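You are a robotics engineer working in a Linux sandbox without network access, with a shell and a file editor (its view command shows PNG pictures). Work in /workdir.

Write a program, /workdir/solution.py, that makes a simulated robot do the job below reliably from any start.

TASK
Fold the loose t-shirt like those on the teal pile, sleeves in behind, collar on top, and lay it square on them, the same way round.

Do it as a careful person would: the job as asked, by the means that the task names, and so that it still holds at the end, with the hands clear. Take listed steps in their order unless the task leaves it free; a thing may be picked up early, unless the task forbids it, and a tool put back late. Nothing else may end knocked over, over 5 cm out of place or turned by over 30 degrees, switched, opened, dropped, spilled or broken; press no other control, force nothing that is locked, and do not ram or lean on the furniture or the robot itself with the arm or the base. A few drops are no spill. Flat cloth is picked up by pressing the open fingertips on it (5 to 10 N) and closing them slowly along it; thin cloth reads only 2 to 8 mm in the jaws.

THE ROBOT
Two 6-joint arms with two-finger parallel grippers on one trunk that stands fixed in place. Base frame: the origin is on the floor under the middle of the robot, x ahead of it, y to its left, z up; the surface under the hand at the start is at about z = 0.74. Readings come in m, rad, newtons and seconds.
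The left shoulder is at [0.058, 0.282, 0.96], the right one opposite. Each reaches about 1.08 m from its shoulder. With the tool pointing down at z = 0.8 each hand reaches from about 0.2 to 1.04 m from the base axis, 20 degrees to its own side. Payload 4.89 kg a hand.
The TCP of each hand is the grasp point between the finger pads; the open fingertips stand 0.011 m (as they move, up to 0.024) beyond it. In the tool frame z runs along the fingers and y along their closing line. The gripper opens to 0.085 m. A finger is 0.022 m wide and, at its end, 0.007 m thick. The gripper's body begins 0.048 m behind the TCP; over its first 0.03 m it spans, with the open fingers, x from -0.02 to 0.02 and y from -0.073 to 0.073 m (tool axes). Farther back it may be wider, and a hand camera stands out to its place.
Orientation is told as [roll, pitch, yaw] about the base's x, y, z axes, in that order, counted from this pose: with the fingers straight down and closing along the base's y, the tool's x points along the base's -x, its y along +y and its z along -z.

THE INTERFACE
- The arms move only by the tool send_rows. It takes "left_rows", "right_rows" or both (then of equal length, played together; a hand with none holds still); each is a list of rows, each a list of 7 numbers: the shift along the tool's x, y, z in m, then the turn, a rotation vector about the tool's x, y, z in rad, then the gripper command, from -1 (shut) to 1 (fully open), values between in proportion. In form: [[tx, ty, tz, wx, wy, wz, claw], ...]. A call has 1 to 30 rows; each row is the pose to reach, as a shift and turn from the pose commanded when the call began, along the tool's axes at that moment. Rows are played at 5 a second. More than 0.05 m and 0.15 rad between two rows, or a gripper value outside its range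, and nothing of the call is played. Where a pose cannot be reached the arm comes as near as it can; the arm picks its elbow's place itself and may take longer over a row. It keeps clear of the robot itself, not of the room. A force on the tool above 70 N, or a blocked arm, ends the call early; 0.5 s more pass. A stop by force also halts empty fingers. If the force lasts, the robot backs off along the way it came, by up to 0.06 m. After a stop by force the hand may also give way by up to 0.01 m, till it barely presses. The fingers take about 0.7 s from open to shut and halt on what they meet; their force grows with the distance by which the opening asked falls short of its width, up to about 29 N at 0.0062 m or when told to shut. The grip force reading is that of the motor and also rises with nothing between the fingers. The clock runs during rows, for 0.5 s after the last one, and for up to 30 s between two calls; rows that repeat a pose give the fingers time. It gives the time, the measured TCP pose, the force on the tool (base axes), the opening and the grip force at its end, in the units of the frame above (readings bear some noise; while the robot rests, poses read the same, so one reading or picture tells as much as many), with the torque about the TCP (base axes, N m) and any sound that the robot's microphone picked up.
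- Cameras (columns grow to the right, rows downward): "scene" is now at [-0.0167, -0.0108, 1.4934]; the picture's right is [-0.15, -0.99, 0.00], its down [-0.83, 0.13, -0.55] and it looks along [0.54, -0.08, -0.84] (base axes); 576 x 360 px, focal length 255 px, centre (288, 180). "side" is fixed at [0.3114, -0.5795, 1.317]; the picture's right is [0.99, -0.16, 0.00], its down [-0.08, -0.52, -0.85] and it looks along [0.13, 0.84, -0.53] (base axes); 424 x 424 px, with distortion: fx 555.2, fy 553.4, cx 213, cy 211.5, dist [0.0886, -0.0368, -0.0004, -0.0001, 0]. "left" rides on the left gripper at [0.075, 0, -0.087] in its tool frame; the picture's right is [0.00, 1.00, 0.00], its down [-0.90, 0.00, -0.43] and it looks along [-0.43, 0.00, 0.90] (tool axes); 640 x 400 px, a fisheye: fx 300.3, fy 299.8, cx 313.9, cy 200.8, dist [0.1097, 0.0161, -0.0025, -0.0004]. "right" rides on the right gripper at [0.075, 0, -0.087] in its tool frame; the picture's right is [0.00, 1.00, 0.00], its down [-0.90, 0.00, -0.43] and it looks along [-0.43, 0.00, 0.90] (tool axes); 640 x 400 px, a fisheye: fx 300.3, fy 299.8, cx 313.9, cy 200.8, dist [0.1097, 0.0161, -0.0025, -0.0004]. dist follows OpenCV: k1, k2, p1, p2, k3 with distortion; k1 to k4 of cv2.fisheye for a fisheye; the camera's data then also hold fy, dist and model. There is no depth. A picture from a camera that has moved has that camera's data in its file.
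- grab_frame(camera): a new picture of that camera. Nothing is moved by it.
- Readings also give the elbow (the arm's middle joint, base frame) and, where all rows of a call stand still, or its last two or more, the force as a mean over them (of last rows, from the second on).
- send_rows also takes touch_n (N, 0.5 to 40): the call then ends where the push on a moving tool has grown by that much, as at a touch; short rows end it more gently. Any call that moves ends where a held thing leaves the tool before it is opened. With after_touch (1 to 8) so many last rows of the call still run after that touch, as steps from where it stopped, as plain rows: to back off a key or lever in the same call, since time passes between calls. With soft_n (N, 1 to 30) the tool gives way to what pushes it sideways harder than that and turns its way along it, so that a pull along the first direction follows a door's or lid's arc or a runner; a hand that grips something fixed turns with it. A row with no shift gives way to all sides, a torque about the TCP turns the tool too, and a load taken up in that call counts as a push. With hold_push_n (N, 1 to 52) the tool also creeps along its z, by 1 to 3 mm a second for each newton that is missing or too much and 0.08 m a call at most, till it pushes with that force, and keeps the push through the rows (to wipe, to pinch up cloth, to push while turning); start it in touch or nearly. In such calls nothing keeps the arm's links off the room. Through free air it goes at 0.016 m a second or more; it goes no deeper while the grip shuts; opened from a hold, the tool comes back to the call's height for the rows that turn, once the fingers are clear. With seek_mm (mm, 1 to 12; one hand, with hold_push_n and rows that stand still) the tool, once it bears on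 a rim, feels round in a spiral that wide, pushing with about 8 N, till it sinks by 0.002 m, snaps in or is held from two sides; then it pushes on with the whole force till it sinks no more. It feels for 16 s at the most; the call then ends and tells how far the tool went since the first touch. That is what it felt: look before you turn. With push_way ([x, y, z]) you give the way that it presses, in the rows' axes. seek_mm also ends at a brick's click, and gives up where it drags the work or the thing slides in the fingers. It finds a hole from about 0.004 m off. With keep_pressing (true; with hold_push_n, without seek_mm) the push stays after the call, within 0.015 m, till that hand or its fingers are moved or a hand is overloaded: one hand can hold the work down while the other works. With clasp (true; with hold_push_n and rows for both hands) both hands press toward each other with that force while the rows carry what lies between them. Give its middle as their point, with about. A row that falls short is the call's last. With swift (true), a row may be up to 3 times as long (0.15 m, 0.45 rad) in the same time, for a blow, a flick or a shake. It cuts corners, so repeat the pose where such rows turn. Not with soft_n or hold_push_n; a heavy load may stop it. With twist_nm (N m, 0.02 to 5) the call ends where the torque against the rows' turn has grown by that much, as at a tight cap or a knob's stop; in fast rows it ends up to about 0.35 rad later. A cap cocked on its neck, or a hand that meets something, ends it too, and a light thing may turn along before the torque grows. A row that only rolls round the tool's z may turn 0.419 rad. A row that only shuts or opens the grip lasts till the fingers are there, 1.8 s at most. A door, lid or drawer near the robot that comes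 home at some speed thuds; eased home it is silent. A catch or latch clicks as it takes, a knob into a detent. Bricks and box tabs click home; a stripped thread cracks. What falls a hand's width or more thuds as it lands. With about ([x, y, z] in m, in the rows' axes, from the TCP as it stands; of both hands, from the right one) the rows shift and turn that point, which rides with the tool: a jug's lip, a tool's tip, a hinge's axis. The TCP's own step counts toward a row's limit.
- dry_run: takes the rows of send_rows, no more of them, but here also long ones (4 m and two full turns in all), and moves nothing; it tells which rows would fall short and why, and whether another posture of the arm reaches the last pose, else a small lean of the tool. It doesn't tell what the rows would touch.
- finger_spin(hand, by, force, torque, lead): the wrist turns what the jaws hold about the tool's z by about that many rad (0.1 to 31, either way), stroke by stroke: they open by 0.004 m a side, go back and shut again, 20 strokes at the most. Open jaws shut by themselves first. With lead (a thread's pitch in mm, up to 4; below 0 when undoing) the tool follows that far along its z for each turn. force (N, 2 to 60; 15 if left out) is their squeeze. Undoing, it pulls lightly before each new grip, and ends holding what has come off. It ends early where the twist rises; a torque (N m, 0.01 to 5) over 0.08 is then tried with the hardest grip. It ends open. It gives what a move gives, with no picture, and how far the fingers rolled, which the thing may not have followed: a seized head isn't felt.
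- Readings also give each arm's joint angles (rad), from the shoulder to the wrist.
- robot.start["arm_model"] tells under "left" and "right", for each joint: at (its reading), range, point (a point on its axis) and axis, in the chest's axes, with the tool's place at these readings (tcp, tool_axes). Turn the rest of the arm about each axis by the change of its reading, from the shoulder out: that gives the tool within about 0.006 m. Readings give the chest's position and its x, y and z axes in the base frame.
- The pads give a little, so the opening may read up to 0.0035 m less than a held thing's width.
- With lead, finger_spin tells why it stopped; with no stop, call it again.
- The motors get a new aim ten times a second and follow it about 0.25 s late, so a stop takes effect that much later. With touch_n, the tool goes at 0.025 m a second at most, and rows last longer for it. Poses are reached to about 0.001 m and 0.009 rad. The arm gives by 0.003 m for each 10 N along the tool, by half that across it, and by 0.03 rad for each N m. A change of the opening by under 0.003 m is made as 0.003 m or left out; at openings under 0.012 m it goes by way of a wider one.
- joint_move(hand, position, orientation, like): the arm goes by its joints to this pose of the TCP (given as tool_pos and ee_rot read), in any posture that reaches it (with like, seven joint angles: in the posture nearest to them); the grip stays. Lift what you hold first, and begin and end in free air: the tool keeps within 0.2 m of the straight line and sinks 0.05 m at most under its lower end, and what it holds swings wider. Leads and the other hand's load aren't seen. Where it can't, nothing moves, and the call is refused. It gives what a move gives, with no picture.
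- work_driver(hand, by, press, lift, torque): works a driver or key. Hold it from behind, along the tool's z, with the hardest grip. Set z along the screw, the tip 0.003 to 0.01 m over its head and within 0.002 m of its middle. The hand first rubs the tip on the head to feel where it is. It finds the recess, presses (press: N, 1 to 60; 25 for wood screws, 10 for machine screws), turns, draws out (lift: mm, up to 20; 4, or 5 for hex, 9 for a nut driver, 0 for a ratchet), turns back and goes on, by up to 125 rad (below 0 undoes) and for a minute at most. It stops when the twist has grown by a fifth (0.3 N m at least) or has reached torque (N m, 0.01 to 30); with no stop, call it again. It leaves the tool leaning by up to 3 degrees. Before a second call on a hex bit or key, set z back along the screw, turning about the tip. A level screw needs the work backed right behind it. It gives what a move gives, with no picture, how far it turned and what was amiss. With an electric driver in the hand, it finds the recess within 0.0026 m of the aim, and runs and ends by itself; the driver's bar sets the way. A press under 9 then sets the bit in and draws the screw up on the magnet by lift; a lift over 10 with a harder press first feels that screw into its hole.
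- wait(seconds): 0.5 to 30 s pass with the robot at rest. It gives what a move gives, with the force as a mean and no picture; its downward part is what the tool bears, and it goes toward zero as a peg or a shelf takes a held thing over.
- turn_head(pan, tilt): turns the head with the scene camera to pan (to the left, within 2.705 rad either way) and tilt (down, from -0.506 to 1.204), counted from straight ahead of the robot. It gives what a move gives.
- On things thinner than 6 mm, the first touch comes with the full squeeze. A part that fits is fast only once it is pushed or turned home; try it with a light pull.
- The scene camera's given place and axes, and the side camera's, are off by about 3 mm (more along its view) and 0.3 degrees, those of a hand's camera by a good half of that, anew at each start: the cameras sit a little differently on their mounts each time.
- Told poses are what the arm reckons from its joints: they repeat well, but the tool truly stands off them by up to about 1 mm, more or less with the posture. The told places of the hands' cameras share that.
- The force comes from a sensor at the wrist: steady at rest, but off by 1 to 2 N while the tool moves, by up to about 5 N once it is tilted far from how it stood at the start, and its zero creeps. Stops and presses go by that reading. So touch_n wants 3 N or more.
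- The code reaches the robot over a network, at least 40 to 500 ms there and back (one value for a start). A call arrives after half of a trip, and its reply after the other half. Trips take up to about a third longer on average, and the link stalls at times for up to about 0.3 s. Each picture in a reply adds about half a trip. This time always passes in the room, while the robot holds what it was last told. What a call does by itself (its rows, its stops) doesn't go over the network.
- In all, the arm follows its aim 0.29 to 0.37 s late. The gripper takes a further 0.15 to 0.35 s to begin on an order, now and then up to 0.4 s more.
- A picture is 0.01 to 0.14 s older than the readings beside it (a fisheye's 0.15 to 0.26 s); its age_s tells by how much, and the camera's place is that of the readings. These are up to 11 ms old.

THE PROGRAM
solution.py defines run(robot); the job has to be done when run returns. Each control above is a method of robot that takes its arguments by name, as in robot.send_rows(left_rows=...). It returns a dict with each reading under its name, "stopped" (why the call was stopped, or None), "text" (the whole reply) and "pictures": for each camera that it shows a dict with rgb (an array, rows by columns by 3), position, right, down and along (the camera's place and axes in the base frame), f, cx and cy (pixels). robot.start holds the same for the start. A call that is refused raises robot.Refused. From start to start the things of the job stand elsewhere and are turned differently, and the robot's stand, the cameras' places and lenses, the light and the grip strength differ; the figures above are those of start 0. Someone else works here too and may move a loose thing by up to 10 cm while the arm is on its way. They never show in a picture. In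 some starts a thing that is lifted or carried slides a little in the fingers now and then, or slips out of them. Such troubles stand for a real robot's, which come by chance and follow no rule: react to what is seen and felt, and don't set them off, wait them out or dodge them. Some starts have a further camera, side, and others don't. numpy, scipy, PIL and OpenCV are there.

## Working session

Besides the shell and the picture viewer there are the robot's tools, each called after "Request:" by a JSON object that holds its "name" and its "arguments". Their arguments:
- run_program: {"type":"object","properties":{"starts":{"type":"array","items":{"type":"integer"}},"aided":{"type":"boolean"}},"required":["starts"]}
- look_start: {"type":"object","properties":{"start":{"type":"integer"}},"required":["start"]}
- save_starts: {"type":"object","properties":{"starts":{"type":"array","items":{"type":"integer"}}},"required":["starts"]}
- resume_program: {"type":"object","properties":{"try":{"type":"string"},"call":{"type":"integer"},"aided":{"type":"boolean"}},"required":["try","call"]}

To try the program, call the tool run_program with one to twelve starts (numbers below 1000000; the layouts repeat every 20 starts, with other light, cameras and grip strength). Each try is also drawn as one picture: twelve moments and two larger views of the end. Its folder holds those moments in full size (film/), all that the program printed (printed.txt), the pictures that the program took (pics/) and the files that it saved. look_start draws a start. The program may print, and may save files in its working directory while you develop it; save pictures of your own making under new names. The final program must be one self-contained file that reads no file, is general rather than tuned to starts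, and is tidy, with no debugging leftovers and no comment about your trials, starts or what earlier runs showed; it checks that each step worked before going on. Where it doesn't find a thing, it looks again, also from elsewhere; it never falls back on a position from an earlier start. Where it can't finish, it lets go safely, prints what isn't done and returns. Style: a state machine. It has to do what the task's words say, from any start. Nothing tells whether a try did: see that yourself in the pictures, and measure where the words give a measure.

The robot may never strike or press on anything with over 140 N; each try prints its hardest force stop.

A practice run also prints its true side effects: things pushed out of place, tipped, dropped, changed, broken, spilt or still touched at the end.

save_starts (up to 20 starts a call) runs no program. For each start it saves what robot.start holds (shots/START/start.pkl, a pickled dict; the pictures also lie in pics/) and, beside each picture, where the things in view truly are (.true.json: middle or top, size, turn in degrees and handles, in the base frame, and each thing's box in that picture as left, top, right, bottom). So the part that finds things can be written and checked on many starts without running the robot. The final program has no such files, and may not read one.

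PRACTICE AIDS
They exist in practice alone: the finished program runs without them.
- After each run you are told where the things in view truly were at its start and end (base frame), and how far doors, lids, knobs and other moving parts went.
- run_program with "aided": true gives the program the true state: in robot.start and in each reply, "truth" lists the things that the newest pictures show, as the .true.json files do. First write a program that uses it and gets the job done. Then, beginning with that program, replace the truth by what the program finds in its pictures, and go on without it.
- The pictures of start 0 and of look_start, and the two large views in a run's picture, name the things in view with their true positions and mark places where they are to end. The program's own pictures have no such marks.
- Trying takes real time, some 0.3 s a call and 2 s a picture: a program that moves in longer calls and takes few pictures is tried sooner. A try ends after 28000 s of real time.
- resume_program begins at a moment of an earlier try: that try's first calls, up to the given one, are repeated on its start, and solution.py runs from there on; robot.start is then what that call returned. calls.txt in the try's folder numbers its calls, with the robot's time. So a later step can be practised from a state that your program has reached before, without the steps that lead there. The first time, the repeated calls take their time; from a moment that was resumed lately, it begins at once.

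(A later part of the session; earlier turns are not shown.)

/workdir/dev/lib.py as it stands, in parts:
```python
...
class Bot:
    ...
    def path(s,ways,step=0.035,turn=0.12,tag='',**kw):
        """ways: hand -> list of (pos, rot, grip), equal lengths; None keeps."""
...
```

```bash
cd /workdir; cat dev/p_move.py dev/p_dev.py dev/e6.py; cat dev/mont.py
```

```text
FINGER = 0.024
OPEN = 0.085
POINTING_DOWN = Rotation.from_matrix(np.diag([-1.0, 1.0, -1.0]))


class Trouble(Exception):
    """A step did not work out."""


def tool_pose(xy, height, yaw, lean=(0.0, 0.0)):
    """The TCP pose with the shut fingertips at a height over the table; lean is where the wrist tips to (rad)."""
    rotation = Rotation.from_rotvec([-lean[1], lean[0], 0]) * Rotation.from_euler("z", yaw) * POINTING_DOWN
    return np.array([xy[0], xy[1], TABLE + height]) - rotation.apply([0, 0, FINGER]), rotation


class Hands:
    """Both arms, moved by absolute poses."""

    def __init__(self, robot):
        self.robot, self.reply = robot, robot.start
        self.opening = {h: (w if w > 0.015 else 0.0) for h in HANDS for w in [self.width(h)]}

    def pose(self, hand):
        return (np.array(self.reply[hand + "_tool_pos"], float),
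                Rotation.from_euler("xyz", self.reply[hand + "_ee_rot"]) * POINTING_DOWN)

    def width(self, hand):
        return self.reply[hand + "_grip_width"]

    def rows(self, hand, poses, openings):
        position, rotation = self.pose(hand)
        back = rotation.inv()
        return [[*back.apply(p - position).tolist(), *(back * r).as_rotvec().tolist(), 2 * min(w, OPEN) / OPEN - 1]
                for (p, r), w in zip(poses, openings)]

    def send(self, rows, **options):
        self.reply = self.robot.send_rows(**{h + "_rows": r for h, r in rows.items()}, **options)
        log(self, options)  # DEV
        return self.reply["stopped"]

    def move(self, stations, step=0.045, opening=None):
        """Runs through stations, each a dict of the hands' poses, in straight lines."""
        hands = list(stations[0])
        last, track = {h: self.pose(h) for h in hands}, {h: [] for h in hands}
        for station in stations:
            turns = {h: (last[h][1].inv() * station[h][1]).as_rotvec() for h in hands}
            count = int(max(max(np.linalg.norm(station[h][0] - last[h][0]) / step, np.linalg.norm(turns[h]) / 0.13)
                            for h in hands)) + 1
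            for h in hands:
                track[h] += [(last[h][0] + (station[h][0] - last[h][0]) * t, last[h][1] * Rotation.from_rotvec(turns[h] * t))
                             for t in np.arange(1, count + 1) / count]
            last = station
        if opening is not None:
            self.opening.update({h: opening for h in hands})
        for first in range(0, len(track[hands[0]]), 30):
            part = {h: track[h][first:first + 30] for h in hands}
            stopped = self.send({h: self.rows(h, part[h], [self.opening[h]] * 30) for h in hands})
            miss = max(np.linalg.norm(self.pose(h)[0] - part[h][-1][0]) for h in hands)
            if stopped or miss > 0.012:
                print('   !!', self.reply['text'].replace('\n', ' / '))  # DEV
                raise Trouble(stopped or "an arm fell short of its goal")

    def in_reach(self, stations):
        rows = {h + "_rows": self.rows(h, [s[h] for s in stations], [0.0] * len(stations)) for h in stations[0]}
        try:
            text = self.robot.dry_run(**rows)["text"]
        except self.robot.Refused:
            return False
        if "fall short" in text: print('   dry:', text[:150].replace('\n', ' / '))  # DEV
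        return "fall short" not in text

    def jaws(self, hands, openings, **options):
        """Works the fingers on the spot."""
        self.opening.update({h: openings[-1] for h in hands})
        if self.send({h: [[0, 0, 0, 0, 0, 0, 2 * w / OPEN - 1] for w in openings] for h in hands}, **options):
            raise Trouble(self.reply["stopped"])

    def shot(self, camera):
        pic = dict(self.robot.grab_frame(camera=camera)["pictures"][camera])
        pic.update({key: np.asarray(pic[key], float) for key in ("position", "right", "down", "along")})
        return pic, self.pose(camera) if camera in HANDS else None


import time, sys, pickle
T0 = time.time()
np.set_printoptions(suppress=True, precision=3, linewidth=200)
def log(b, options=None):
    L = b.reply; f = sys._getframe(1)
    while f.f_code.co_name in ('send', 'move', 'jaws'): f = f.f_back
    print(f"{f.f_code.co_name[:10]:10s} t={L['time']:.0f} w={time.time()-T0:.0f}", *[f"| {np.int32(np.round(np.array(L[h+'_tool_pos'])*1000))} Fz{L[h+'_ft_force'][2]:.0f} w={L[h+'_grip_width']*1000:.1f} g={L[h+'_grip_force']:.0f}" for h in HANDS], L['stopped'] or '', flush=True)
def things(r):
    T = r.get('truth') or []
    return T['things'] if isinstance(T, dict) else T
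def truth(b, fr, tag, cam='scene'):
    if 'truth' not in b.robot.start: return
    for t in things(b.robot.grab_frame(camera=cam)):
        if t['name'] == 'teal t-shirt':
            f = lambda p: [int(round(1000*x)) for x in (*fr.local(p[:2]), p[2]-TABLE)]
            print('TRUTH', tag, 'own', [f(p) for p in t['own_corners']], 'neck', f(t['neck']), 'hull', [f(p)[:2] for p in t['corners']], 'top', t['top_z'], {k: t[k] for k in t if k not in ('own_corners', 'neck', 'corners', 'top_z', 'name', 'box', 'centre')})
def layout(robot):
    C = [(0.539,-0.014),(0.506,0.06),(0.512,0.069),(0.478,0.013),(0.477,0.009),(0.497,0.13),(0.501,0.008),(0.54,0.176),(0.534,0.049),(0.511,-0.014),(0.512,0.068),(0.508,0.002),(0.514,-0.024),(0.481,0.11),(0.524,0.085),(0.504,0.043),(0.545,0.063),(0.526,0.066),(0.633,0.099),(0.457,0.084)]
    t = [t for t in things(robot.start) if t['name'] == 'teal t-shirt']
    return int(np.argmin(np.linalg.norm(np.array(C)-t[0]['centre'][:2], axis=1))) if t else 0
def dump(name, shots):
    pickle.dump([(p, None if q is None else (q[0], q[1].as_quat())) for p, q in shots], open(name+'.pkl', 'wb'))
def ortho(pic, fr, z, a0, a1, w, res=0.001):
    A, B = np.meshgrid(np.arange(a1, a0, -res), np.arange(w, -w, -res), indexing='ij')
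    return np.uint8(resample(pic, pic['rgb'], fr.world(np.stack([A, B], -1)), z))[..., ::-1].copy()


def pair(frame, along, apart, height, back=(0, 0), out=0.0):
    return {h: tool_pose(frame.at(along, SIDE[h] * apart), height, frame.yaw - SIDE[h] * np.pi / 2,
                         -b * frame.u + SIDE[h] * out * frame.v) for h, b in zip(HANDS, back)}

def survey(b, frame, along, apart, name, z=0.744):
    b.move([pair(frame, along, apart, 0.285)], opening=OPEN)
    shots = [b.shot(h) for h in HANDS]; dump(name, shots)
    view = TopView(shots, z)
    mask = min(view.pieces(), key=lambda m: np.linalg.norm(GRID[m].mean(0) - frame.at(along, 0)))
    print('survey', name, 'area', round(mask.sum()*CELL**2, 4), 'whole', view.whole(mask))
    return mask, view.outline(mask)

def pinch(b, spots, yaws, W, F, n):
    b.move([{h: tool_pose(spots[h], z, yaws[h]) for h in spots} for z in (0.09, 0.012)], opening=W)
    b.jaws(spots, [W] * 6, hold_push_n=F)
    b.jaws(spots, list(np.linspace(W, 0.012, n + 1)[1:]) + [0], hold_push_n=F)

def side_fold(b, fr, s, f, top, over, tilt):
    o = s * fr.v
    near, far = ('right', 'left') if s > 0 else ('left', 'right')
    pts = {near: fr.at(0.02, s * f), far: fr.at(top - 0.022, s * f)}
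    pinch(b, pts, {h: fr.yaw for h in HANDS}, 0.033, 7, 3)
    pts[near] = pts[near] - 0.002 * fr.u; pts[far] = pts[far] + 0.002 * fr.u
    way = lambda L: [{h: tool_pose(pts[h] + y * o, z, fr.yaw, a * tilt * o) for h in HANDS} for y, z, a in L]
    b.move(way([(-0.01, 0.03, 0), (-0.06, 0.11, 0), (-0.15, 0.17, 0), (-0.13, 0.14, 0), (-0.07, 0.07, 0.5), (-0.03, 0.03, 1), (over, 0.008, 1)]), step=0.025)
    b.jaws(HANDS, [0.02])
    b.move(way([(over + 0.012, 0.035, 1), (over + 0.01, 0.14, 0)]), step=0.03)

def run(robot):
    b = Hands(robot); k = layout(robot)
    W, F, inset, tilt = {3: (0.045, 7, 0.010, 0.3), 16: (0.06, 7, 0.010, 0.0), 17: (0.045, 10, 0.022, 0.3), 4: (0.06, 10, 0.022, 0.15),
                         9: (0.06, 7, 0.016, 0.3), 10: (0.075, 10, 0.016, 0.0)}[k]
    print('PARAM', k, W, F, inset, tilt)
    sc = b.shot('scene')
    view = TopView([sc], 0.743); m = view.pieces()[0]
    fr, _ = mirror_frame(m, view.outline(m))
    view = TopView([sc], 0.775); m = view.pieces()[1]
    pf, L, Wd = box_of(m, view.outline(m), collar_yaw(m))
    shots = []
    for dx in (0.0, 0.08):
        b.move([{'right': tool_pose(pf.at(0.0, 0) + [0.06 + dx, 0], 0.27, 0, (0.3, 0))}], opening=OPEN)
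        shots.append(b.shot('right'))
    dump('pile', shots)
    view = TopView(shots[:1], 0.772); m = min(view.pieces(), key=lambda m: np.linalg.norm(GRID[m].mean(0) - pf.origin))
    t = max([t for t in things(robot.start) if 'folded' in t['name']], key=lambda t: t['centre'][2])
    tf = Frame(t['centre'][:2], np.radians(t['yaw'] + 90))
    try:
        pf, L, Wd = box_of(m, view.outline(m), pf.yaw); print('pile', view.whole(m), tf.local(pf.origin), np.degrees(pf.yaw - tf.yaw), L, Wd)
    except Exception as e: print(e)
    mask, ol = survey(b, fr, 0.23, 0.13, 'flat')
    fr, err = mirror_frame(mask, ol); model = fr.local(ol); truth(b, fr, 'flat')
    f = 0.088
    top = np.median(model[(np.abs(np.abs(model[:, 1]) - f) < 0.005) & (model[:, 0] > 0.2), 0]); print('top', top, model[:, 0].max(), err)
    side_fold(b, fr, 1, f, top, 0.014, tilt)
    mask, ol = survey(b, fr, 0.23, 0.13, 'one')
    fr, d = register(model[model[:, 1] < 0.04], fr, ol); print('reg', np.percentile(d, [50, 90, 100])); truth(b, fr, 'one')
    side_fold(b, fr, -1, f, top, 0.012, tilt)
    mask, ol = survey(b, fr, 0.23, 0.10, 'strip', 0.746)
    sf, L, Wd = box_of(mask, ol, fr.yaw); sf = sf.moved(-L / 2, 0); print('strip', L, Wd); truth(b, sf, 'strip')
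    lat = Wd / 2 - inset; s = 0.212; H = 0.041
    e = tf.moved(-0.1145, 0)
    b.move([pair(sf, s, lat, 0.2)])
    for al, an, out in [(0.8, 0.2, 0.1), (0.8, 0.0, 0.2), (0.8, -0.15, 0.2), (0.8, -0.3, 0.2), (0.8, -0.4, 0.3)]:
        way = [pair(sf, s, lat, 0.29, (0.2, 0.1), out)] + [pair(e, x, lat, z, (an + (al - an) * w, an + (0.2 - an) * w), out) for x, z, w in
              ((0.27, 0.29, 1), (0.265, 0.245, 1), (0.19, 0.19, 0.7), (0.10, 0.12, 0.3), (0.04, 0.075, 0), (0.008, H + 0.014, 0))]
        if b.in_reach(way): break
    print('leans', al, an, out)
    pinch(b, {h: sf.at(s, SIDE[h] * lat) for h in HANDS}, {h: sf.yaw - SIDE[h] * np.pi / 2 for h in HANDS}, W, F, int((W - 0.012) / 0.0065))
    b.move([pair(sf, s, lat, 0.1)] + way[:1], step=0.025); b.shot('left'); truth(b, sf, 'hang', 'right')
    b.move(way[1:2], step=0.025); truth(b, e, 'over', 'left')
    b.move(way[2:], step=0.02); truth(b, e, 'laid', 'left')
    b.jaws(HANDS, [0.028])
    b.move([pair(e, 0.005, lat, H + 0.05, (an, an), out), pair(e, 0.06, lat, 0.2, (an, an), out), pair(e, 0.1, 0.15, 0.27, (0.2, 0), out)], step=0.03)
    b.move([{'left': tool_pose((0.5, 0.2), 0.27, -0.8), 'right': tool_pose(tf.origin + [0.06, 0], 0.27, 0, (0.3, 0))}], opening=OPEN)
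    truth(b, e, 'end')
    sh = b.shot('right'); dump('end', [sh])
    o = ortho(sh[0], tf, 0.79, -0.18, 0.18, 0.16); cv2.rectangle(o, (160 - 95, 180 - 114), (160 + 95, 180 + 114), (0, 0, 255)); cv2.imwrite('end.png', o)
import sys,cv2,numpy as np
def mont(files,out,cols=3,w=640,h=400):
    ims=[]
    for f in files:
        im=cv2.imread(f) if isinstance(f,str) else f
        s=min(w/im.shape[1],h/im.shape[0]); im=cv2.resize(im,None,fx=s,fy=s,interpolation=cv2.INTER_AREA if s<1 else cv2.INTER_CUBIC)
        c=np.zeros((h,w,3),np.uint8); c[:im.shape[0],:im.shape[1]]=im[:h,:w]
        if isinstance(f,str): cv2.putText(c,'/'.join(f.split('/')[-3::2]),(4,16),0,0.5,(0,0,255),1)
        ims.append(c)
    while len(ims)%cols: ims.append(ims[0]*0)
    cv2.imwrite(out,np.vstack([np.hstack(ims[i:i+cols]) for i in range(0,len(ims),cols)]))
if __name__=='__main__':
    mont(sys.argv[2:],'pics/m.png',int(sys.argv[1]))
```

```bash
cd /workdir; ls runs/009_start3; for k in 3 16 17 4 9 10; do echo == $k; grep -E "^(pile|reg|top|strip|leans|PARAM|survey)" runs/009_start$k/printed.txt; done; python3 - <<'E'
import cv2,numpy as np,os
ims=[]
for k in (3,16,17,4,9,10):
    f=f'runs/009_start{k}/end.png'
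    if os.path.exists(f):
        im=cv2.imread(f); im=cv2.resize(im,None,fx=1.6,fy=1.6); cv2.putText(im,str(k),(5,20),0,0.7,(0,0,255),2); ims.append(im)
cv2.imwrite('pics/m.png',np.hstack(ims))
E
```

```text
calls.txt
end.pkl
end.png
film
film.png
flat.pkl
one.pkl
pics
pile.pkl
printed.txt
solution.py
strip.pkl
== 3
PARAM 3 0.045 7 0.01 0.3
pile False [-0.005 -0.002] 0.41113729727057663 0.22090369072429883 0.17797667735360384
survey     t=7 w=8 | [ 469  146 1048] Fz-0 w=85.1 g=0 | [ 495 -112 1049] Fz-0 w=85.1 g=0 
survey flat area 0.1593 whole True
top 0.4285457140251252 0.44845483031361844 0.0008953898825099835
survey     t=32 w=134 | [ 461  142 1049] Fz0 w=84.8 g=0 | [ 489 -117 1049] Fz0 w=85.1 g=0 
survey one area 0.1149 whole True
reg [0.001 0.002 0.006]
survey     t=56 w=303 | [ 460  139 1049] Fz-0 w=85.1 g=0 | [ 482  -59 1049] Fz-0 w=85.1 g=0 
survey strip area 0.0752 whole True
strip 0.44363188437365436 0.1709446751035119
leans 0.8 0.0 0.2
== 16
PARAM 16 0.06 7 0.01 0.0
pile False [-0.006 -0.003] 0.34756197451136644 0.20321907093744074 0.17530141334886543
survey     t=7 w=8 | [ 538  196 1049] Fz-0 w=85.1 g=0 | [ 553  -64 1050] Fz0 w=85.1 g=0 
survey flat area 0.1585 whole True
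top 0.42559242671839104 0.4438840218419591 0.002305277841929051
survey     t=28 w=132 | [ 540  192 1049] Fz0 w=85.1 g=0 | [ 556  -66 1049] Fz0 w=85.1 g=0 
survey one area 0.1137 whole True
reg [0.001 0.002 0.006]
survey     t=50 w=272 | [ 536  192 1050] Fz0 w=85.1 g=0 | [ 553   -9 1050] Fz-1 w=85.1 g=0 
survey strip area 0.0741 whole True
strip 0.44346620203100706 0.170136454219928
leans 0.8 0.2 0.1
== 17
PARAM 17 0.045 10 0.022 0.3
pile False [-0.005 -0.001] -0.5258485976787672 0.2177945270636443 0.1784946781600758
survey     t=10 w=8 | [ 521  202 1049] Fz-0 w=85.1 g=0 | [ 527  -58 1049] Fz0 w=85.1 g=0 
survey flat area 0.1596 whole True
top 0.42656295568628544 0.44762682304176055 0.0016022945574402589
survey     t=39 w=154 | [ 523  196 1049] Fz-0 w=85.1 g=0 | [ 528  -62 1050] Fz0 w=85.1 g=0 
survey one area 0.1176 whole True
reg [0.001 0.003 0.006]
survey     t=69 w=328 | [ 522  194 1050] Fz0 w=85.1 g=0 | [ 530   -6 1050] Fz-0 w=85.1 g=0 
survey strip area 0.0748 whole True
strip 0.4473792189001317 0.16972572161721244
leans 0.8 -0.3 0.2
== 4
PARAM 4 0.06 10 0.022 0.15
pile False [-0.007  0.002] 0.16665104873248512 0.206776433329864 0.17705705737360689
survey     t=8 w=8 | [ 450  136 1049] Fz0 w=85.3 g=0 | [ 506 -118 1047] Fz-0 w=85.3 g=0 
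survey flat area 0.1588 whole True
top 0.4276176858453875 0.4472240604298212 0.0009293773565243413
survey     t=36 w=129 | [ 446  137 1050] Fz-0 w=85.3 g=0 | [ 507 -117 1047] Fz-0 w=85.3 g=0 
survey one area 0.1155 whole True
reg [0.001 0.002 0.006]
survey     t=67 w=283 | [ 442  135 1050] Fz-0 w=85.3 g=0 | [ 488  -60 1050] Fz-1 w=85.3 g=0 
survey strip area 0.0739 whole True
strip 0.4422763809331971 0.169348923244232
leans 0.8 -0.3 0.2
== 9
PARAM 9 0.06 7 0.016 0.3
pile False [-0.005  0.002] -0.48808725075075887 0.20580946555517332 0.1751469581502566
survey     t=8 w=8 | [ 495  114 1049] Fz0 w=85.3 g=0 | [ 519 -144 1050] Fz-0 w=85.3 g=0 
survey flat area 0.1587 whole True
top 0.42605542343227026 0.44626564709799305 0.0015248100130613707
survey     t=35 w=155 | [ 495  117 1049] Fz-0 w=85.3 g=0 | [ 521 -144 1048] Fz1 w=85.3 g=0 
survey one area 0.1182 whole True
reg [0.001 0.002 0.003]
survey     t=62 w=291 | [ 496  109 1048] Fz-0 w=85.3 g=0 | [ 520  -88 1049] Fz-0 w=85.3 g=0 
survey strip area 0.0787 whole True
strip 0.44280802998702873 0.18152546360180954
leans 0.8 0.2 0.1
== 10
PARAM 10 0.075 10 0.016 0.0
pile False [-0.003  0.002] -0.3157992835692899 0.22074891259096352 0.17810436005450958
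survey     t=10 w=10 | [ 482  190 1049] Fz0 w=85.1 g=0 | [ 555  -59 1050] Fz0 w=85.1 g=0 
survey flat area 0.1584 whole True
top 0.42645897475969274 0.44474914788439096 0.0013411847885362745
survey     t=44 w=189 | [ 476  191 1049] Fz-0 w=85.1 g=0 | [ 548  -59 1050] Fz0 w=84.7 g=0 
survey one area 0.1141 whole True
reg [0.001 0.003 0.006]
survey     t=74 w=377 | [ 471  192 1049] Fz-0 w=85.1 g=0 | [ 532    1 1048] Fz0 w=85.1 g=0 
survey strip area 0.0754 whole True
strip 0.44435987240024866 0.1715793774850068
leans 0.8 -0.3 0.2
```

View /workdir/pics/m.png

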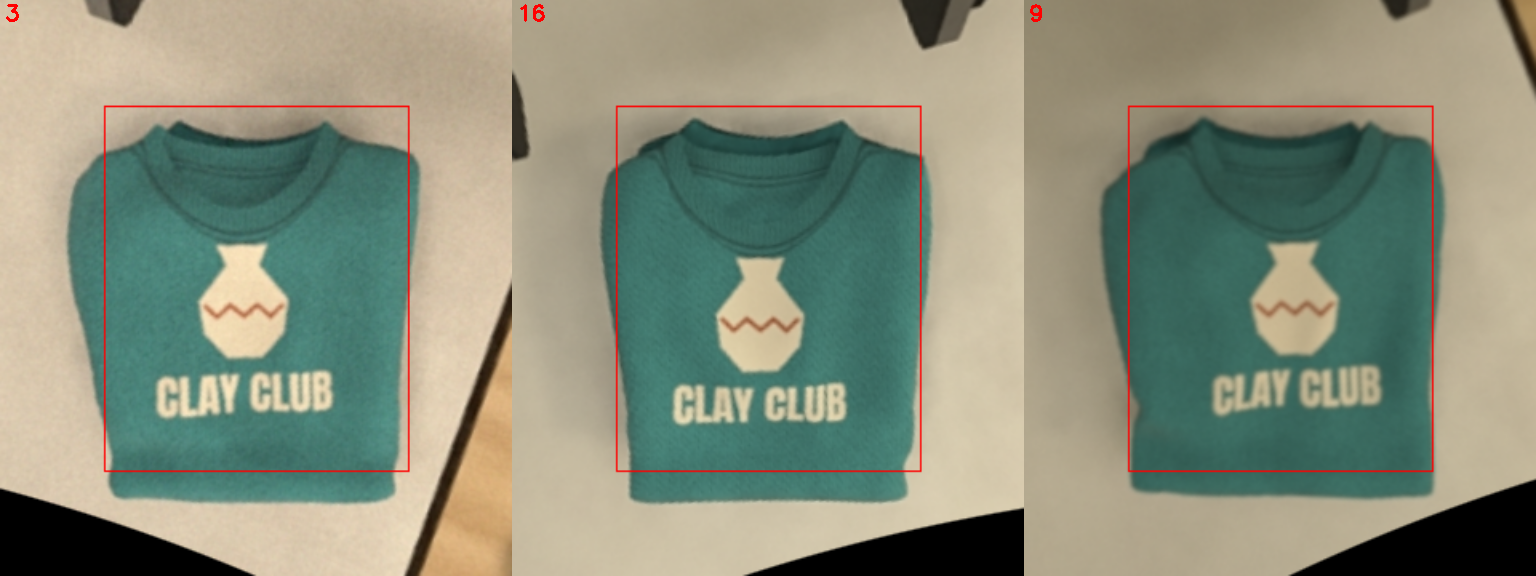

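```bash
cd /workdir; for k in 3 16 9 17 4 10; do echo == $k; grep -E "^TRUTH (strip|hang|over|laid|end)" runs/009_start$k/printed.txt | cut -c1-330; done; cat runs/009_start3/printed.txt | tail -22 | cut -c1-250
```

```text
== 3
TRUTH strip own [[6, 26, 2], [7, -40, 2], [346, 52, 5], [350, -66, 1]] neck [434, 4, 2] hull [[8, 94], [7, -83], [428, -86], [427, 89]] top 0.763 {'lies_open': 0.51}
TRUTH hang own [[200, 36, 100], [192, -46, 100], [223, 33, 143], [195, -23, 133]] neck [229, 10, 87] hull [[173, 85], [162, -84], [258, -73], [265, 85]] top 1.051 {'lies_open': 0.1}
TRUTH over own [[266, 40, 100], [258, -49, 101], [282, 35, 146], [257, -15, 131]] neck [295, 14, 93] hull [[241, 90], [225, -85], [316, -78], [343, 81]] top 1.051 {'lies_open': 0.1}
TRUTH laid own [[187, 50, 48], [183, -47, 47], [153, 35, 61], [162, -9, 47]] neck [205, 9, 43] hull [[8, 91], [6, -85], [194, -99], [188, 114]] top 0.82 {'lies_open': 0.29}
TRUTH end own [[187, 50, 47], [184, -48, 47], [154, 36, 61], [162, -9, 47]] neck [205, 9, 43] hull [[-8, 87], [-5, -84], [196, -98], [189, 113]] top 0.815 {'lies_open': 0.3}
== 16
TRUTH strip own [[5, 37, 2], [1, -22, 1], [340, 52, 5], [346, -73, 1]] neck [432, 5, 2] hull [[4, 89], [3, -83], [423, -83], [428, 84]] top 0.76 {'lies_open': 0.5}
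TRUTH hang own [[200, 31, 102], [196, -37, 101], [223, 31, 150], [206, -40, 144]] neck [238, 7, 94] hull [[181, 83], [167, -77], [252, -86], [261, 85]] top 1.053 {'lies_open': 0.1}
TRUTH over own [[265, 32, 105], [256, -39, 102], [281, 32, 152], [265, -35, 143]] neck [297, 13, 100] hull [[225, -85], [313, -80], [321, 98], [258, 92]] top 1.052 {'lies_open': 0.1}
TRUTH laid own [[187, 35, 51], [182, -43, 58], [149, 30, 57], [152, -33, 58]] neck [198, 6, 50] hull [[3, -86], [189, -89], [187, 103], [5, 93]] top 0.823 {'lies_open': 0.26}
TRUTH end own [[187, 36, 49], [183, -42, 56], [150, 30, 56], [153, -32, 58]] neck [198, 6, 46] hull [[-15, -84], [191, -87], [187, 103], [-16, 88]] top 0.822 {'lies_open': 0.29}
== 9
TRUTH strip own [[8, 53, 2], [8, -28, 1], [348, 52, 5], [348, -52, 1]] neck [433, -6, 2] hull [[7, 89], [10, -96], [433, -84], [420, 91]] top 0.763 {'lies_open': 0.53}
TRUTH hang own [[200, 56, 100], [206, -34, 103], [218, 53, 160], [201, -13, 139]] neck [232, -2, 90] hull [[175, -73], [244, -85], [275, 77], [173, 87]] top 1.053 {'lies_open': 0.1}
TRUTH over own [[259, 57, 101], [262, -36, 104], [277, 56, 163], [253, -2, 140]] neck [283, 4, 94] hull [[231, -77], [300, -80], [335, 73], [235, 91]] top 1.054 {'lies_open': 0.1}
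TRUTH laid own [[185, 59, 50], [183, -44, 53], [141, 50, 64], [145, -4, 54]] neck [202, -6, 43] hull [[5, -95], [203, -93], [172, 116], [5, 92]] top 0.819 {'lies_open': 0.29}
TRUTH end own [[186, 58, 50], [183, -45, 52], [141, 51, 64], [145, -4, 54]] neck [202, -6, 43] hull [[-10, -93], [203, -94], [179, 109], [-6, 90]] top 0.816 {'lies_open': 0.3}
== 17
TRUTH strip own [[12, 67, 1], [10, -13, 1], [353, 40, 5], [343, -70, 1]] neck [436, 1, 2] hull [[7, 86], [8, -85], [431, -88], [426, 85]] top 0.763 {'lies_open': 0.5}
TRUTH hang own [[209, 44, 97], [202, -18, 101], [223, 48, 163], [183, -6, 144]] neck [240, 5, 87] hull [[193, -76], [246, -77], [269, 84], [170, 81]] top 1.049 {'lies_open': 0.1}
TRUTH over own [[276, 45, 100], [270, -21, 106], [294, 56, 170], [247, 0, 146]] neck [296, 13, 94] hull [[244, -66], [314, -69], [348, 77], [237, 82]] top 1.054 {'lies_open': 0.1}
TRUTH laid own [[180, 43, 46], [174, -32, 53], [129, 56, 62], [133, 1, 47]] neck [204, -5, 43] hull [[2, -82], [201, -94], [196, 91], [6, 85]] top 0.817 {'lies_open': 0.27}
== 4
TRUTH strip own [[5, 33, 2], [10, -17, 2], [345, 31, 5], [339, -56, 1]] neck [431, -5, 2] hull [[10, 87], [7, -84], [448, -58], [425, 84]] top 0.764 {'lies_open': 0.5}
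TRUTH hang own [[199, 22, 105], [206, -44, 99], [218, 41, 173], [213, -25, 149]] neck [239, -1, 96] hull [[179, 75], [171, -80], [260, -75], [258, 82]] top 1.052 {'lies_open': 0.1}
TRUTH over own [[265, 22, 109], [275, -43, 102], [280, 46, 180], [275, -23, 154]] neck [298, 6, 103] hull [[254, 90], [243, -83], [325, -65], [332, 80]] top 1.053 {'lies_open': 0.1}
TRUTH laid own [[164, 28, 61], [180, -54, 47], [122, 51, 62], [142, -26, 47]] neck [196, 0, 44] hull [[4, 88], [2, -79], [192, -83], [191, 89]] top 0.822 {'lies_open': 0.26}
== 10
TRUTH strip own [[6, 27, 2], [4, -26, 2], [343, 51, 4], [345, -67, 1]] neck [434, 6, 2] hull [[8, 93], [6, -84], [428, -82], [430, 84]] top 0.763 {'lies_open': 0.51}
TRUTH hang own [[202, 22, 115], [209, -31, 116], [217, 54, 181], [191, -13, 151]] neck [242, 10, 97] hull [[190, 79], [183, -74], [254, -74], [267, 76]] top 1.06 {'lies_open': 0.09}
TRUTH over own [[265, 20, 120], [272, -34, 119], [283, 60, 190], [252, -3, 154]] neck [298, 19, 106] hull [[259, 88], [233, -65], [318, -67], [340, 80]] top 1.062 {'lies_open': 0.1}
TRUTH laid own [[160, 22, 51], [152, -46, 55], [120, 52, 55], [129, -8, 46]] neck [196, 3, 43] hull [[2, 82], [5, -84], [191, -87], [189, 93]] top 0.828 {'lies_open': 0.25}
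side_fold  t=51 w=295 | [272 -91 768] Fz-0 w=19.5 g=0 | [661 -46 768] Fz1 w=19.8 g=0 
side_fold  t=53 w=301 | [273 -93 904] Fz-0 w=19.5 g=0 | [662 -49 903] Fz-0 w=19.8 g=0 
survey     t=56 w=303 | [ 460  139 1049] Fz-0 w=85.1 g=0 | [ 482  -59 1049] Fz-0 w=85.1 g=0 
survey strip area 0.0752 whole True
strip 0.44363188437365436 0.1709446751035119
TRUTH strip own [[6, 26, 2], [7, -40, 2], [346, 52, 5], [350, -66, 1]] neck [434, 4, 2] hull [[8, 94], [7, -83], [428, -86], [427, 89]] top 0.763 {'lies_open': 0.51}
run        t=58 w=308 | [442  89 964] Fz-0 w=85.1 g=0 | [461 -62 964] Fz0 w=85.1 g=0 
   dry: left hand would fall short: row 7 (row 7: the arm would meet the other arm; short by 0.02 m and 0.0 rad; another posture of the arm reaches the last p
leans 0.8 0.0 0.2
pinch      t=60 w=312 | [442  88 776] Fz1 w=45.1 g=0 | [462 -62 776] Fz1 w=45.1 g=0 
pinch      t=62 w=323 | [442  88 768] Fz3 w=45.1 g=0 | [462 -61 766] Fz8 w=45.4 g=1 
pinch      t=70 w=409 | [442  88 768] Fz7 w=6.4 g=14 | [462 -62 768] Fz7 w=7.7 g=14 
run        t=74 w=435 | [ 437   91 1051] Fz-1 w=6.4 g=13 | [ 460  -65 1050] Fz-0 w=7.0 g=12 
TRUTH hang own [[200, 36, 100], [192, -46, 100], [223, 33, 143], [195, -23, 133]] neck [229, 10, 87] hull [[173, 85], [162, -84], [258, -73], [265, 85]] top 1.051 {'lies_open': 0.1}
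run        t=79 w=469 | [ 587 -319 1047] Fz-2 w=5.1 g=35 | [ 653 -466 1052] Fz-0 w=6.7 g=12 
TRUTH over own [[266, 40, 100], [258, -49, 101], [282, 35, 146], [257, -15, 131]] neck [295, 14, 93] hull [[241, 90], [225, -85], [316, -78], [343, 81]] top 1.051 {'lies_open': 0.1}
run        t=84 w=500 | [ 357 -402  819] Fz2 w=4.8 g=35 | [ 410 -553  820] Fz1 w=6.7 g=13 
TRUTH laid own [[187, 50, 48], [183, -47, 47], [153, 35, 61], [162, -9, 47]] neck [205, 9, 43] hull [[8, 91], [6, -85], [194, -99], [188, 114]] top 0.82 {'lies_open': 0.29}
run        t=85 w=514 | [ 356 -402  818] Fz0 w=27.5 g=0 | [ 411 -553  820] Fz0 w=28.2 g=0 
run        t=88 w=523 | [ 413 -303 1034] Fz-0 w=28.2 g=0 | [ 524 -591 1034] Fz1 w=28.2 g=0 
run        t=92 w=526 | [ 501  199 1034] Fz0 w=85.1 g=0 | [ 551 -442 1032] Fz1 w=85.1 g=0 
TRUTH end own [[187, 50, 47], [184, -48, 47], [154, 36, 61], [162, -9, 47]] neck [205, 9, 43] hull [[-8, 87], [-5, -84], [196, -98], [189, 113]] top 0.815 {'lies_open': 0.3}
```

View /workdir/runs/009_start3/film.png

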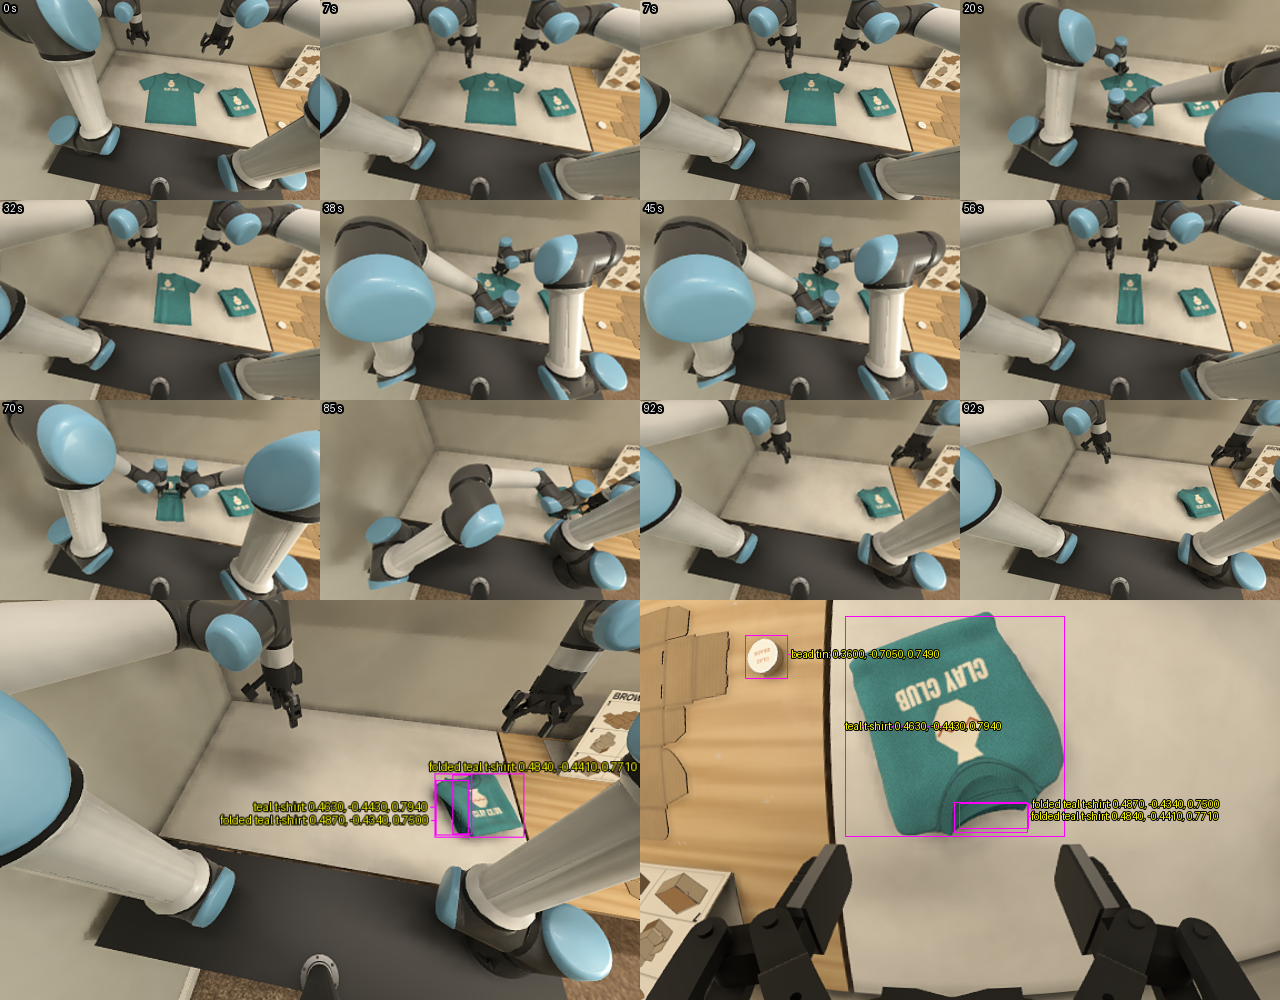

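```bash
cd /workdir; ls runs/009_start17/pics runs/009_start17/film; python3 dev/mont.py 3 $(for k in 3 17 4; do ls runs/009_start$k/pics/*left.png | sed -n '4p;6p'; ls runs/009_start$k/film/* | tail -1; done)
```

```text
runs/009_start17/film:
00_0s.png
01_6s.png
02_11s.png
03_18s.png
04_31s.png
05_41s.png
06_48s.png
07_61s.png
08_71s.png
09_88s.png
10_99s.png
11_109s.png

runs/009_start17/pics:
000_left.json
000_left.png
000_right.json
000_right.png
000_scene.json
000_scene.png
000_side.json
000_side.png
001_scene.json
001_scene.png
003_right.json
003_right.png
005_right.json
005_right.png
008_left.json
008_left.png
009_right.json
009_right.png
011_scene.json
011_scene.png
023_left.json
023_left.png
024_right.json
024_right.png
025_scene.json
025_scene.png
037_left.json
037_left.png
038_right.json
038_right.png
039_scene.json
039_scene.png
051_left.json
051_left.png
052_right.json
052_right.png
055_left.json
055_left.png
058_left.json
058_left.png
```

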